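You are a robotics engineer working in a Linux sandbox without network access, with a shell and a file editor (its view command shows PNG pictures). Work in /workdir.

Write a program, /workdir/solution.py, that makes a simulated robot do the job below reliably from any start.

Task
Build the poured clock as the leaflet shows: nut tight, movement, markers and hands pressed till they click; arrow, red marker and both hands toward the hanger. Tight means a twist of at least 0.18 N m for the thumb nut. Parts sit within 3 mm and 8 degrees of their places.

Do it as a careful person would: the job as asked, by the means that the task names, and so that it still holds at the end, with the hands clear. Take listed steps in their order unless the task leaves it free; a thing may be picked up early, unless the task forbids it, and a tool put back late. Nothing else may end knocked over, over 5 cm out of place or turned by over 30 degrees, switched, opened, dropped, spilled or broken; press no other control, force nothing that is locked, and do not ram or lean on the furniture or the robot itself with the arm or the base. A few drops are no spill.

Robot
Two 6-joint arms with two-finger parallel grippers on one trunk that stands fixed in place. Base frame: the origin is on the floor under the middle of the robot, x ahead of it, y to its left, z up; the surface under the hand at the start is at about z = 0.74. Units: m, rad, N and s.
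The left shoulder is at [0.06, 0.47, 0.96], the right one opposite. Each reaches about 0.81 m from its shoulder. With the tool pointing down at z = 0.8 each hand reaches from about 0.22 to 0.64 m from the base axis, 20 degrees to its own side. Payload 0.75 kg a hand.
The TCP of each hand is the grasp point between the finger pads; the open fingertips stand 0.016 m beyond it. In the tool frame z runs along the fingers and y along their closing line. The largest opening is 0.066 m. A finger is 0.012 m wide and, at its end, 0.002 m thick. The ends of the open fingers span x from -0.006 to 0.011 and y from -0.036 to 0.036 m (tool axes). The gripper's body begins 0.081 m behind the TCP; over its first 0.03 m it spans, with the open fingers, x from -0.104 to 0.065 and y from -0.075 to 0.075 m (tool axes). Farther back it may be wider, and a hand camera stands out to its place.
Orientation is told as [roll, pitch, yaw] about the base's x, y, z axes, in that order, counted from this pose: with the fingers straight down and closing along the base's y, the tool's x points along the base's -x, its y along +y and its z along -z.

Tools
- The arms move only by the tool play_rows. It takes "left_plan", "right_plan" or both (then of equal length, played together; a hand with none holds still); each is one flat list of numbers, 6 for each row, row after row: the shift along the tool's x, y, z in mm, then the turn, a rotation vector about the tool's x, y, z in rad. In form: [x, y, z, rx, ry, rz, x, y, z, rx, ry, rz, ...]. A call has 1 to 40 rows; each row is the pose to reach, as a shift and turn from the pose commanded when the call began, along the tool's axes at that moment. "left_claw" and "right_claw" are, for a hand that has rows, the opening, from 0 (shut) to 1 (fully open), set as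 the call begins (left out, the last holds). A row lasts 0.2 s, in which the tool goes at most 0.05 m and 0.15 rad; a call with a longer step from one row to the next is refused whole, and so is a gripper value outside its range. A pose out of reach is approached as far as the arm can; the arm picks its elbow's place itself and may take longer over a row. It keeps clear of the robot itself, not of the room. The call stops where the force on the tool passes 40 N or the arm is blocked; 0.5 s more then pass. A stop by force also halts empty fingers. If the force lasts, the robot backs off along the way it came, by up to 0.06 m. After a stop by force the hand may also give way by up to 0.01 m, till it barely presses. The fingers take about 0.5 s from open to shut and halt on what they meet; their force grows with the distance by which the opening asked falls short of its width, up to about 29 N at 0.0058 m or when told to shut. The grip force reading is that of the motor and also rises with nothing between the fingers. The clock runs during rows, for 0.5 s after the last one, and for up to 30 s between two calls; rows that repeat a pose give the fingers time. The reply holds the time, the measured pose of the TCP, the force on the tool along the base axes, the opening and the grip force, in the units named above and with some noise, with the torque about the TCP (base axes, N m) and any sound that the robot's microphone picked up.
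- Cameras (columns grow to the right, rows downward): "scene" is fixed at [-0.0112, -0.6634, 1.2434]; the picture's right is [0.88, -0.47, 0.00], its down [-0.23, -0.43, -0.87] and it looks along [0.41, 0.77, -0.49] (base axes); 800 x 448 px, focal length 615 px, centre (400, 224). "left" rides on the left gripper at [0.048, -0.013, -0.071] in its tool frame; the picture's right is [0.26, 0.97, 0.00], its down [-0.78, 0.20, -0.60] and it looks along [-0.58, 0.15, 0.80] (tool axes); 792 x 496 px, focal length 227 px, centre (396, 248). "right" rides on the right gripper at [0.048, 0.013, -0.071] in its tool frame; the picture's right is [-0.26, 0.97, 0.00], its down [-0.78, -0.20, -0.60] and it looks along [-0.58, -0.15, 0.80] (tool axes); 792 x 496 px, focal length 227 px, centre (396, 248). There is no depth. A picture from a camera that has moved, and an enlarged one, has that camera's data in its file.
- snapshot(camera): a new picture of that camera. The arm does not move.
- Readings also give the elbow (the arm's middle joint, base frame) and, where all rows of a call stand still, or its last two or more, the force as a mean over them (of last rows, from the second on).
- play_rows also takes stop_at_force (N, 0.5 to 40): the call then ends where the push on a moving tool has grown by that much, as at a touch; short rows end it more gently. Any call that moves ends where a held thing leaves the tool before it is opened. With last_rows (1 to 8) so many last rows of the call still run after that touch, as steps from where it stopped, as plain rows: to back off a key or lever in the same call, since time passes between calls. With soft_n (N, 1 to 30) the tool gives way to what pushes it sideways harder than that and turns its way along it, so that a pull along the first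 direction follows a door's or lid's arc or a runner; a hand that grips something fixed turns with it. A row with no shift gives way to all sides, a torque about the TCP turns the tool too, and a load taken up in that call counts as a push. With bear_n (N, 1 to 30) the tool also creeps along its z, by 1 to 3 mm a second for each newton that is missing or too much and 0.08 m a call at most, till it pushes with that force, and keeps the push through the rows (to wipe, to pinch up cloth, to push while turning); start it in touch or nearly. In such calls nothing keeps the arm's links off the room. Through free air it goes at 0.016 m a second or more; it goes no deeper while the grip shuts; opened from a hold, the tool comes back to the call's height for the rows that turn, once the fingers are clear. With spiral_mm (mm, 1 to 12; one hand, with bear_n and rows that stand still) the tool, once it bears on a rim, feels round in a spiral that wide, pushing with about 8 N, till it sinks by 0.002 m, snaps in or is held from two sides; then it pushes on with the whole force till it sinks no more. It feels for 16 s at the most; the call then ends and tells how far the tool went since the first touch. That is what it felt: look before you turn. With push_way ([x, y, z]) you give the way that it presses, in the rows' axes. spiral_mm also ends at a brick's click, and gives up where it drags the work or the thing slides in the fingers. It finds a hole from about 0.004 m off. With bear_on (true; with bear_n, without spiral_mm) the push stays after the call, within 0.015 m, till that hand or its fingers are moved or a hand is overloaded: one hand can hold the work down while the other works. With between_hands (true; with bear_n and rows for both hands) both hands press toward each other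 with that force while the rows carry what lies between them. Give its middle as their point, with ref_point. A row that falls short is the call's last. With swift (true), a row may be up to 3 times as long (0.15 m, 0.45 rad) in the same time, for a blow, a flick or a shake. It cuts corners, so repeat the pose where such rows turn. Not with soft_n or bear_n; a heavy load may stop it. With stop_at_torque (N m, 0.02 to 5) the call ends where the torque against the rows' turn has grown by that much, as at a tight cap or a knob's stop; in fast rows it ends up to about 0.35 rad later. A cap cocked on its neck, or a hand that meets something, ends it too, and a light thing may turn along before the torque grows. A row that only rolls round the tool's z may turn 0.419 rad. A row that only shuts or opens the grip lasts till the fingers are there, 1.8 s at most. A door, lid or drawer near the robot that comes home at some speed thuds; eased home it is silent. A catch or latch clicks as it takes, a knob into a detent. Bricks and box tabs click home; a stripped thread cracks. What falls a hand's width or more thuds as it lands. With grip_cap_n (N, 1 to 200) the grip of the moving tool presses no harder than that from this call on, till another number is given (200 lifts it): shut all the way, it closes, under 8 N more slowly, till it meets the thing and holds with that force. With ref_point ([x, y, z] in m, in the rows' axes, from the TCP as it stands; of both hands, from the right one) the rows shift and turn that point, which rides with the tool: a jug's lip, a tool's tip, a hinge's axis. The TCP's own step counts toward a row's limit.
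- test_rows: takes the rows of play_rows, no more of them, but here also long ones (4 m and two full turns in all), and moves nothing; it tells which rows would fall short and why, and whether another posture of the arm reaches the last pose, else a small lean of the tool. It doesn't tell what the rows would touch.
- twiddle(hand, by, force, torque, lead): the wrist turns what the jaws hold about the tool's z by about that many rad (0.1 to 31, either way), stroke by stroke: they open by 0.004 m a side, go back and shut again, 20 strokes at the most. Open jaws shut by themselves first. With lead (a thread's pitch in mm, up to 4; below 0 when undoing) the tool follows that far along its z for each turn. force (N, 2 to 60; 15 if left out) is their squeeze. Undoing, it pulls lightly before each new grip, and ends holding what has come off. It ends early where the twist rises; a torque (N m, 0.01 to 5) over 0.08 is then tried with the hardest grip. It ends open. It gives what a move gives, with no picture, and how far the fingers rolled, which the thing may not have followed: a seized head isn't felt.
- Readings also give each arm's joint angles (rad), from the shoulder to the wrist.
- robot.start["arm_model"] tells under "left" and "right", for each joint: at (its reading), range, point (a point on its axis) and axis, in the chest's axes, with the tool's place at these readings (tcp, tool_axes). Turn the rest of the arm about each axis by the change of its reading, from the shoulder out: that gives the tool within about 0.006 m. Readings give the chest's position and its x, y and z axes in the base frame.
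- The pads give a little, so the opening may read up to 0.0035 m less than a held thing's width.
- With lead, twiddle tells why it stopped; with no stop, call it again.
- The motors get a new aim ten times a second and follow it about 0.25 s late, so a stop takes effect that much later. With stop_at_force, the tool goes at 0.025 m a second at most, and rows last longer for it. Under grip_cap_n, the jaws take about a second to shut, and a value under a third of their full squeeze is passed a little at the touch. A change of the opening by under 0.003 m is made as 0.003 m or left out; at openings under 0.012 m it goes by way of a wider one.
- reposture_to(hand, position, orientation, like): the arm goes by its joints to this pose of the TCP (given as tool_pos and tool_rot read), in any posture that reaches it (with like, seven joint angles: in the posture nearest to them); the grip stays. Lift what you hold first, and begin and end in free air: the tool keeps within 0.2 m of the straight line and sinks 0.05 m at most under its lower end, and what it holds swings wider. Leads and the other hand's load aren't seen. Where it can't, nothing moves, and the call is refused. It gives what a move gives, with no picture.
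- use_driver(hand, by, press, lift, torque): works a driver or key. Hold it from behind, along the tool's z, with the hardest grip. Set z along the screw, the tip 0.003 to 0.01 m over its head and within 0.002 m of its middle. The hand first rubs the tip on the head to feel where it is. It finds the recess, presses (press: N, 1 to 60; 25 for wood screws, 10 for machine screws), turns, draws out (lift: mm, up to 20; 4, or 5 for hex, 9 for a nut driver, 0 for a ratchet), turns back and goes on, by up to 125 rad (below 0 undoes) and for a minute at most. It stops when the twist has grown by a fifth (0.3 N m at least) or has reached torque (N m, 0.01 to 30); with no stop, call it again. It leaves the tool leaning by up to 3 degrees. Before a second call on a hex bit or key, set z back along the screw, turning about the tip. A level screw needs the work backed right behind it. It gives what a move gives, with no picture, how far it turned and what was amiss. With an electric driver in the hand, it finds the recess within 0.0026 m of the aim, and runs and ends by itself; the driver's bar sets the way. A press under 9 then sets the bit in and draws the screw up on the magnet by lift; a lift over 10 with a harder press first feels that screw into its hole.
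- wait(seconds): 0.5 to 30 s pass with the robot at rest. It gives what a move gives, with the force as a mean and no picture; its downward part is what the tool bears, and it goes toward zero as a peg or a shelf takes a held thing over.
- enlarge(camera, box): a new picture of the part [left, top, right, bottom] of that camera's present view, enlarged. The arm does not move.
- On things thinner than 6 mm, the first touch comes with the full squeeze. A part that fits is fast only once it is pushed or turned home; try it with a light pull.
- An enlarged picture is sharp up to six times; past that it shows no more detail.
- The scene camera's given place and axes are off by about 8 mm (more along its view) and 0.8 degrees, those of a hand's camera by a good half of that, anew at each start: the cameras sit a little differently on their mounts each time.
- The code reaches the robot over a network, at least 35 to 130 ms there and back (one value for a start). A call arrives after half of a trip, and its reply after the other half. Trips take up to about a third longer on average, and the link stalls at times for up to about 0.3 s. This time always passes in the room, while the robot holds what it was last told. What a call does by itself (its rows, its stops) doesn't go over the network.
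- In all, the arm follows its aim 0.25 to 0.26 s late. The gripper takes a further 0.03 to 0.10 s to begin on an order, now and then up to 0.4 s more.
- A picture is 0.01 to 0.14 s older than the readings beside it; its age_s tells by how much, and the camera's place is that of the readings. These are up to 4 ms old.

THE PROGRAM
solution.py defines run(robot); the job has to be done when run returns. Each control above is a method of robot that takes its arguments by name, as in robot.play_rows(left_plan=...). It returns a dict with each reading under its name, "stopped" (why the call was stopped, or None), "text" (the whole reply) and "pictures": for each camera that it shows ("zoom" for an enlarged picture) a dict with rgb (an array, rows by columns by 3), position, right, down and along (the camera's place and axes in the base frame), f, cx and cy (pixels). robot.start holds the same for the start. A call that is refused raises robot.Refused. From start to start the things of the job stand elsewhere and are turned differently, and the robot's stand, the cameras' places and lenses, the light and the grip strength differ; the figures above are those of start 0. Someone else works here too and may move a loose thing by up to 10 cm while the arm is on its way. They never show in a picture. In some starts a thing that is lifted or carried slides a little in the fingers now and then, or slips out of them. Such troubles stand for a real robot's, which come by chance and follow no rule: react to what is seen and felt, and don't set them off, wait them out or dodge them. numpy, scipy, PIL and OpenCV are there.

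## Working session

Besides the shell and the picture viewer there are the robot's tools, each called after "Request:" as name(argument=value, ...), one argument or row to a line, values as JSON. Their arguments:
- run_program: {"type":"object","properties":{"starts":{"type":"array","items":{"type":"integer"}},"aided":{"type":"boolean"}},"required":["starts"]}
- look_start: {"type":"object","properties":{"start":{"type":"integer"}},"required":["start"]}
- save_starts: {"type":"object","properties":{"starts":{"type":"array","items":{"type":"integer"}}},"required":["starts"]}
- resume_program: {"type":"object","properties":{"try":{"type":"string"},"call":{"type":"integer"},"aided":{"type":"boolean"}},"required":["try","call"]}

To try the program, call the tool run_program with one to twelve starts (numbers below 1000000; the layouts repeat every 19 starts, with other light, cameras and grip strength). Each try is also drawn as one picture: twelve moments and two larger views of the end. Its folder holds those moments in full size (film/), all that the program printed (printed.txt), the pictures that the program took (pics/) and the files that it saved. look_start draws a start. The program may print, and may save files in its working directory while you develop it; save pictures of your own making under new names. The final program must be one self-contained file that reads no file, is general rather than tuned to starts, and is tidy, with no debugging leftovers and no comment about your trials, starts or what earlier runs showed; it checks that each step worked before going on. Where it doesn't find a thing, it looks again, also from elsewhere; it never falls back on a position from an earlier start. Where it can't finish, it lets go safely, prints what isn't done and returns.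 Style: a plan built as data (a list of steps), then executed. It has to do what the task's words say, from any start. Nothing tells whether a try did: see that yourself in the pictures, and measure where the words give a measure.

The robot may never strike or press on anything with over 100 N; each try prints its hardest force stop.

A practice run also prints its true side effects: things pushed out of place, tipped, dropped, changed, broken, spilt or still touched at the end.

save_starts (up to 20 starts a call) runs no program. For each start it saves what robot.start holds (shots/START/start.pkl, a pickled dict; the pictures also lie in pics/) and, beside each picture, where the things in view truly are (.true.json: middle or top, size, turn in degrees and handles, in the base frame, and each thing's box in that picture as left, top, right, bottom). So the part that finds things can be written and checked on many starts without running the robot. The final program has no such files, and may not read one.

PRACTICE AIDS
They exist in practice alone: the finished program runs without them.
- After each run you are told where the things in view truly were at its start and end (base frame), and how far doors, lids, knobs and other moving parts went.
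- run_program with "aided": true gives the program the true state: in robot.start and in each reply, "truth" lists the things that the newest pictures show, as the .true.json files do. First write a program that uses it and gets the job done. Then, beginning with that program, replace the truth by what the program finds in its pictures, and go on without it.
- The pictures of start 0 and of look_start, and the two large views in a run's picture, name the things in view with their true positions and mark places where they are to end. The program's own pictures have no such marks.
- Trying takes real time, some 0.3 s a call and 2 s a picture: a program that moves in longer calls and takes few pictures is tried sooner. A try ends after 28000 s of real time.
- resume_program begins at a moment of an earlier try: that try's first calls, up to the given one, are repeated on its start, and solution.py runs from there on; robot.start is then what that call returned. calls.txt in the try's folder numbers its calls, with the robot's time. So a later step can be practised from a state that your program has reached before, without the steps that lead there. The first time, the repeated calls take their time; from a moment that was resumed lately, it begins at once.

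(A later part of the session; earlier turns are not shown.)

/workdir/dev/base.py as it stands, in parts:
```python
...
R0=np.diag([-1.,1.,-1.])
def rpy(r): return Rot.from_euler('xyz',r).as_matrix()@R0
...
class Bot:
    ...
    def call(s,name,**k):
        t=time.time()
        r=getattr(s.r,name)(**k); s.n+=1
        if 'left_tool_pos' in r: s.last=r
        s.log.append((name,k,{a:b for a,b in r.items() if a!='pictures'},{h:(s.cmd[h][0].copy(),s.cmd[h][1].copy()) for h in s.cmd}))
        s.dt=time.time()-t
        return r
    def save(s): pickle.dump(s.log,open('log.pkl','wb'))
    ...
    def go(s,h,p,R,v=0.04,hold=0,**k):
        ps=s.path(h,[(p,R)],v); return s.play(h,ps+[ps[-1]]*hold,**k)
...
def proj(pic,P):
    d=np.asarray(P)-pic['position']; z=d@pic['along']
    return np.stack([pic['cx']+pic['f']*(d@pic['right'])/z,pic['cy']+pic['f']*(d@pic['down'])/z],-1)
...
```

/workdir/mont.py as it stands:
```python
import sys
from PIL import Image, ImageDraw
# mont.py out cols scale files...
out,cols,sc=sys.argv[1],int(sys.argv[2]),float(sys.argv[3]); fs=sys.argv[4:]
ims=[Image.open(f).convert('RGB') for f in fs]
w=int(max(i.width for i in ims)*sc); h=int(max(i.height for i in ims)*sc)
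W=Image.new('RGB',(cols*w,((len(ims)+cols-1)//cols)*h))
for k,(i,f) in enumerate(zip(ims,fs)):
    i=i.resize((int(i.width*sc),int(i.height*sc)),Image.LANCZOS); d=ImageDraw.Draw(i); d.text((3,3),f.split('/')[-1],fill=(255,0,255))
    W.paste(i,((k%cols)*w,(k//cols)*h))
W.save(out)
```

View /workdir/pics/m.png

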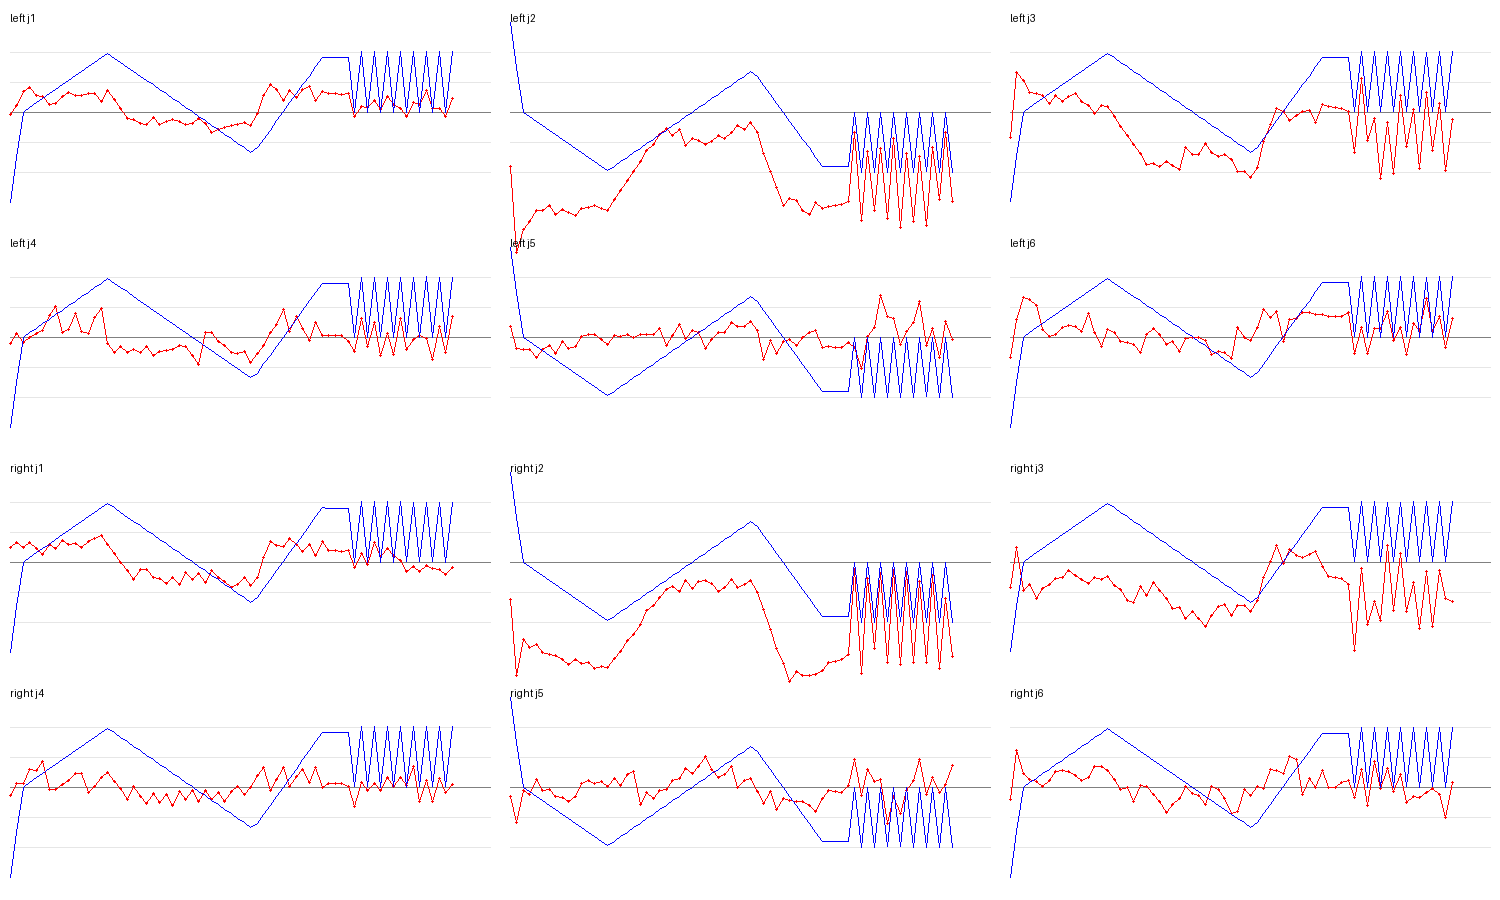

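```bash
cd /workdir
cat > dev/e6.py <<'EOF'
def run(robot):
    b=Bot(robot)
    for h in ('left','right'): b.cmd[h]=(b.cmd[h][0],R0.copy())
    def zoom(h,P,size):
        p=b.call('snapshot',camera=h)['pictures'][h]
        for Q,s in zip(P,size):
            u=proj(p,Q); b.call('enlarge',camera=h,box=[int(x) for x in (max(0,u[0]-s),max(0,u[1]-s*.625),min(792,u[0]+s),min(496,u[1]+s*.625))])
    b.go('right',[0.40,-0.15,0.86],R0)
    b.go('right',[0.385,-0.15,0.80],rpy([0,-0.6,0])); zoom('right',[[0.40,-0.15,0.75]],[130])
    b.go('right',[0.455,-0.235,0.795],rpy([0,-0.6,0])); zoom('right',[[0.47,-0.235,0.75]],[130])
    b.go('right',[0.47,-0.14,0.795],rpy([0,-0.6,0])); zoom('right',[[0.47,-0.14,0.75]],[130])
    b.go('right',[0.48,-0.24,0.82],rpy([0,0,0]))
    b.go('right',[0.485,-0.265,0.795],rpy([0,-0.6,1.57])); zoom('right',[[0.475,-0.24,0.75]],[130])
    b.go('left',[0.29,0.25,0.9],rpy([0,0,1.57]))
    b.go('left',[0.29,0.28,0.79],rpy([0,-0.8,1.57])); zoom('left',[[0.291,0.356,0.77]],[80])
    b.go('left',[0.4,0.22,0.88],rpy([0,0,1.2]))
    b.go('left',[0.53,0.29,0.80],rpy([0,-0.9,1.57])); zoom('left',[[0.53,0.39,0.785]],[80])
    b.go('left',[0.4,0.2,0.88],rpy([0,0,0]))
    b.go('left',[0.42,0.115,0.80],rpy([0,-0.3,0])); zoom('left',[[0.43,0.12,0.755]],[130])
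    b.save()
EOF
cat dev/base.py dev/e6.py > solution.py
```

```text
(no output)
```

Request:
run_program(
  starts=[0],
)

```text
start 0: the program ran to its end; ended at 25 s after 26 calls; force stops 0; side effects: none; picture: runs/009_start0/film.png
truly, at the start (base frame, m): clock case middle [0.391, 0.11, 0.753], turned -78.0 degrees; poured dial middle [0.447, 0.381, 0.792], turned -81.0 degrees; rubber washer middle [0.442, -0.126, 0.754], turned 89.0 degrees; clock movement middle [0.291, 0.356, 0.771], turned -81.0 degrees; thumb nut middle [0.496, -0.149, 0.748], turned -31.0 degrees; twelve marker middle [0.285, -0.224, 0.75], turned 89.0 degrees; hour marker middle [0.334, -0.277, 0.75], turned 89.0 degrees; hour marker middle [0.287, -0.12, 0.75], turned 89.0 degrees; quarter marker middle [0.336, -0.173, 0.75], turned 89.0 degrees; hour marker middle [0.385, -0.226, 0.75], turned 89.0 degrees; hour marker middle [0.284, -0.276, 0.75], turned 89.0 degrees; quarter marker middle [0.387, -0.122, 0.75], turned 89.0 degrees; hour marker middle [0.286, -0.172, 0.75], turned 89.0 degrees; hour marker middle [0.335, -0.225, 0.75], turned 89.0 degrees; quarter marker middle [0.384, -0.278, 0.75], turned 89.0 degrees; hour marker middle [0.337, -0.121, 0.75], turned 89.0 degrees
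truly, at the end (base frame, m): clock case middle [0.391, 0.11, 0.753], turned -78.0 degrees; poured dial middle [0.449, 0.385, 0.792], turned -85.0 degrees; rubber washer middle [0.442, -0.126, 0.754], turned 89.0 degrees; clock movement middle [0.291, 0.356, 0.771], turned -81.0 degrees; thumb nut middle [0.496, -0.149, 0.748], turned -31.0 degrees; twelve marker middle [0.285, -0.224, 0.75], turned 89.0 degrees; hour marker middle [0.334, -0.277, 0.75], turned 89.0 degrees; hour marker middle [0.385, -0.226, 0.75], turned 89.0 degrees; hour marker middle [0.284, -0.276, 0.75], turned 89.0 degrees; hour marker middle [0.286, -0.172, 0.75], turned 89.0 degrees; hour marker middle [0.335, -0.225, 0.75], turned 89.0 degrees; quarter marker middle [0.384, -0.278, 0.75], turned 89.0 degrees; hour marker middle [0.386, -0.174, 0.75], turned 89.0 degrees; hour hand middle [0.47, -0.201, 0.748], turned -91.0 degrees; minute hand middle [0.48, -0.266, 0.749], turned -91.0 degrees; clock parts tray middle [0.396, -0.2, 0.747], turned -91.0 degrees
```

```bash
cd /workdir; d=$(ls -d runs/* | tail -1); cd $d/pics; python3 /workdir/mont.py /workdir/pics/m.png 2 1 $(ls *zoom.png)
```

```text
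(no output)
```

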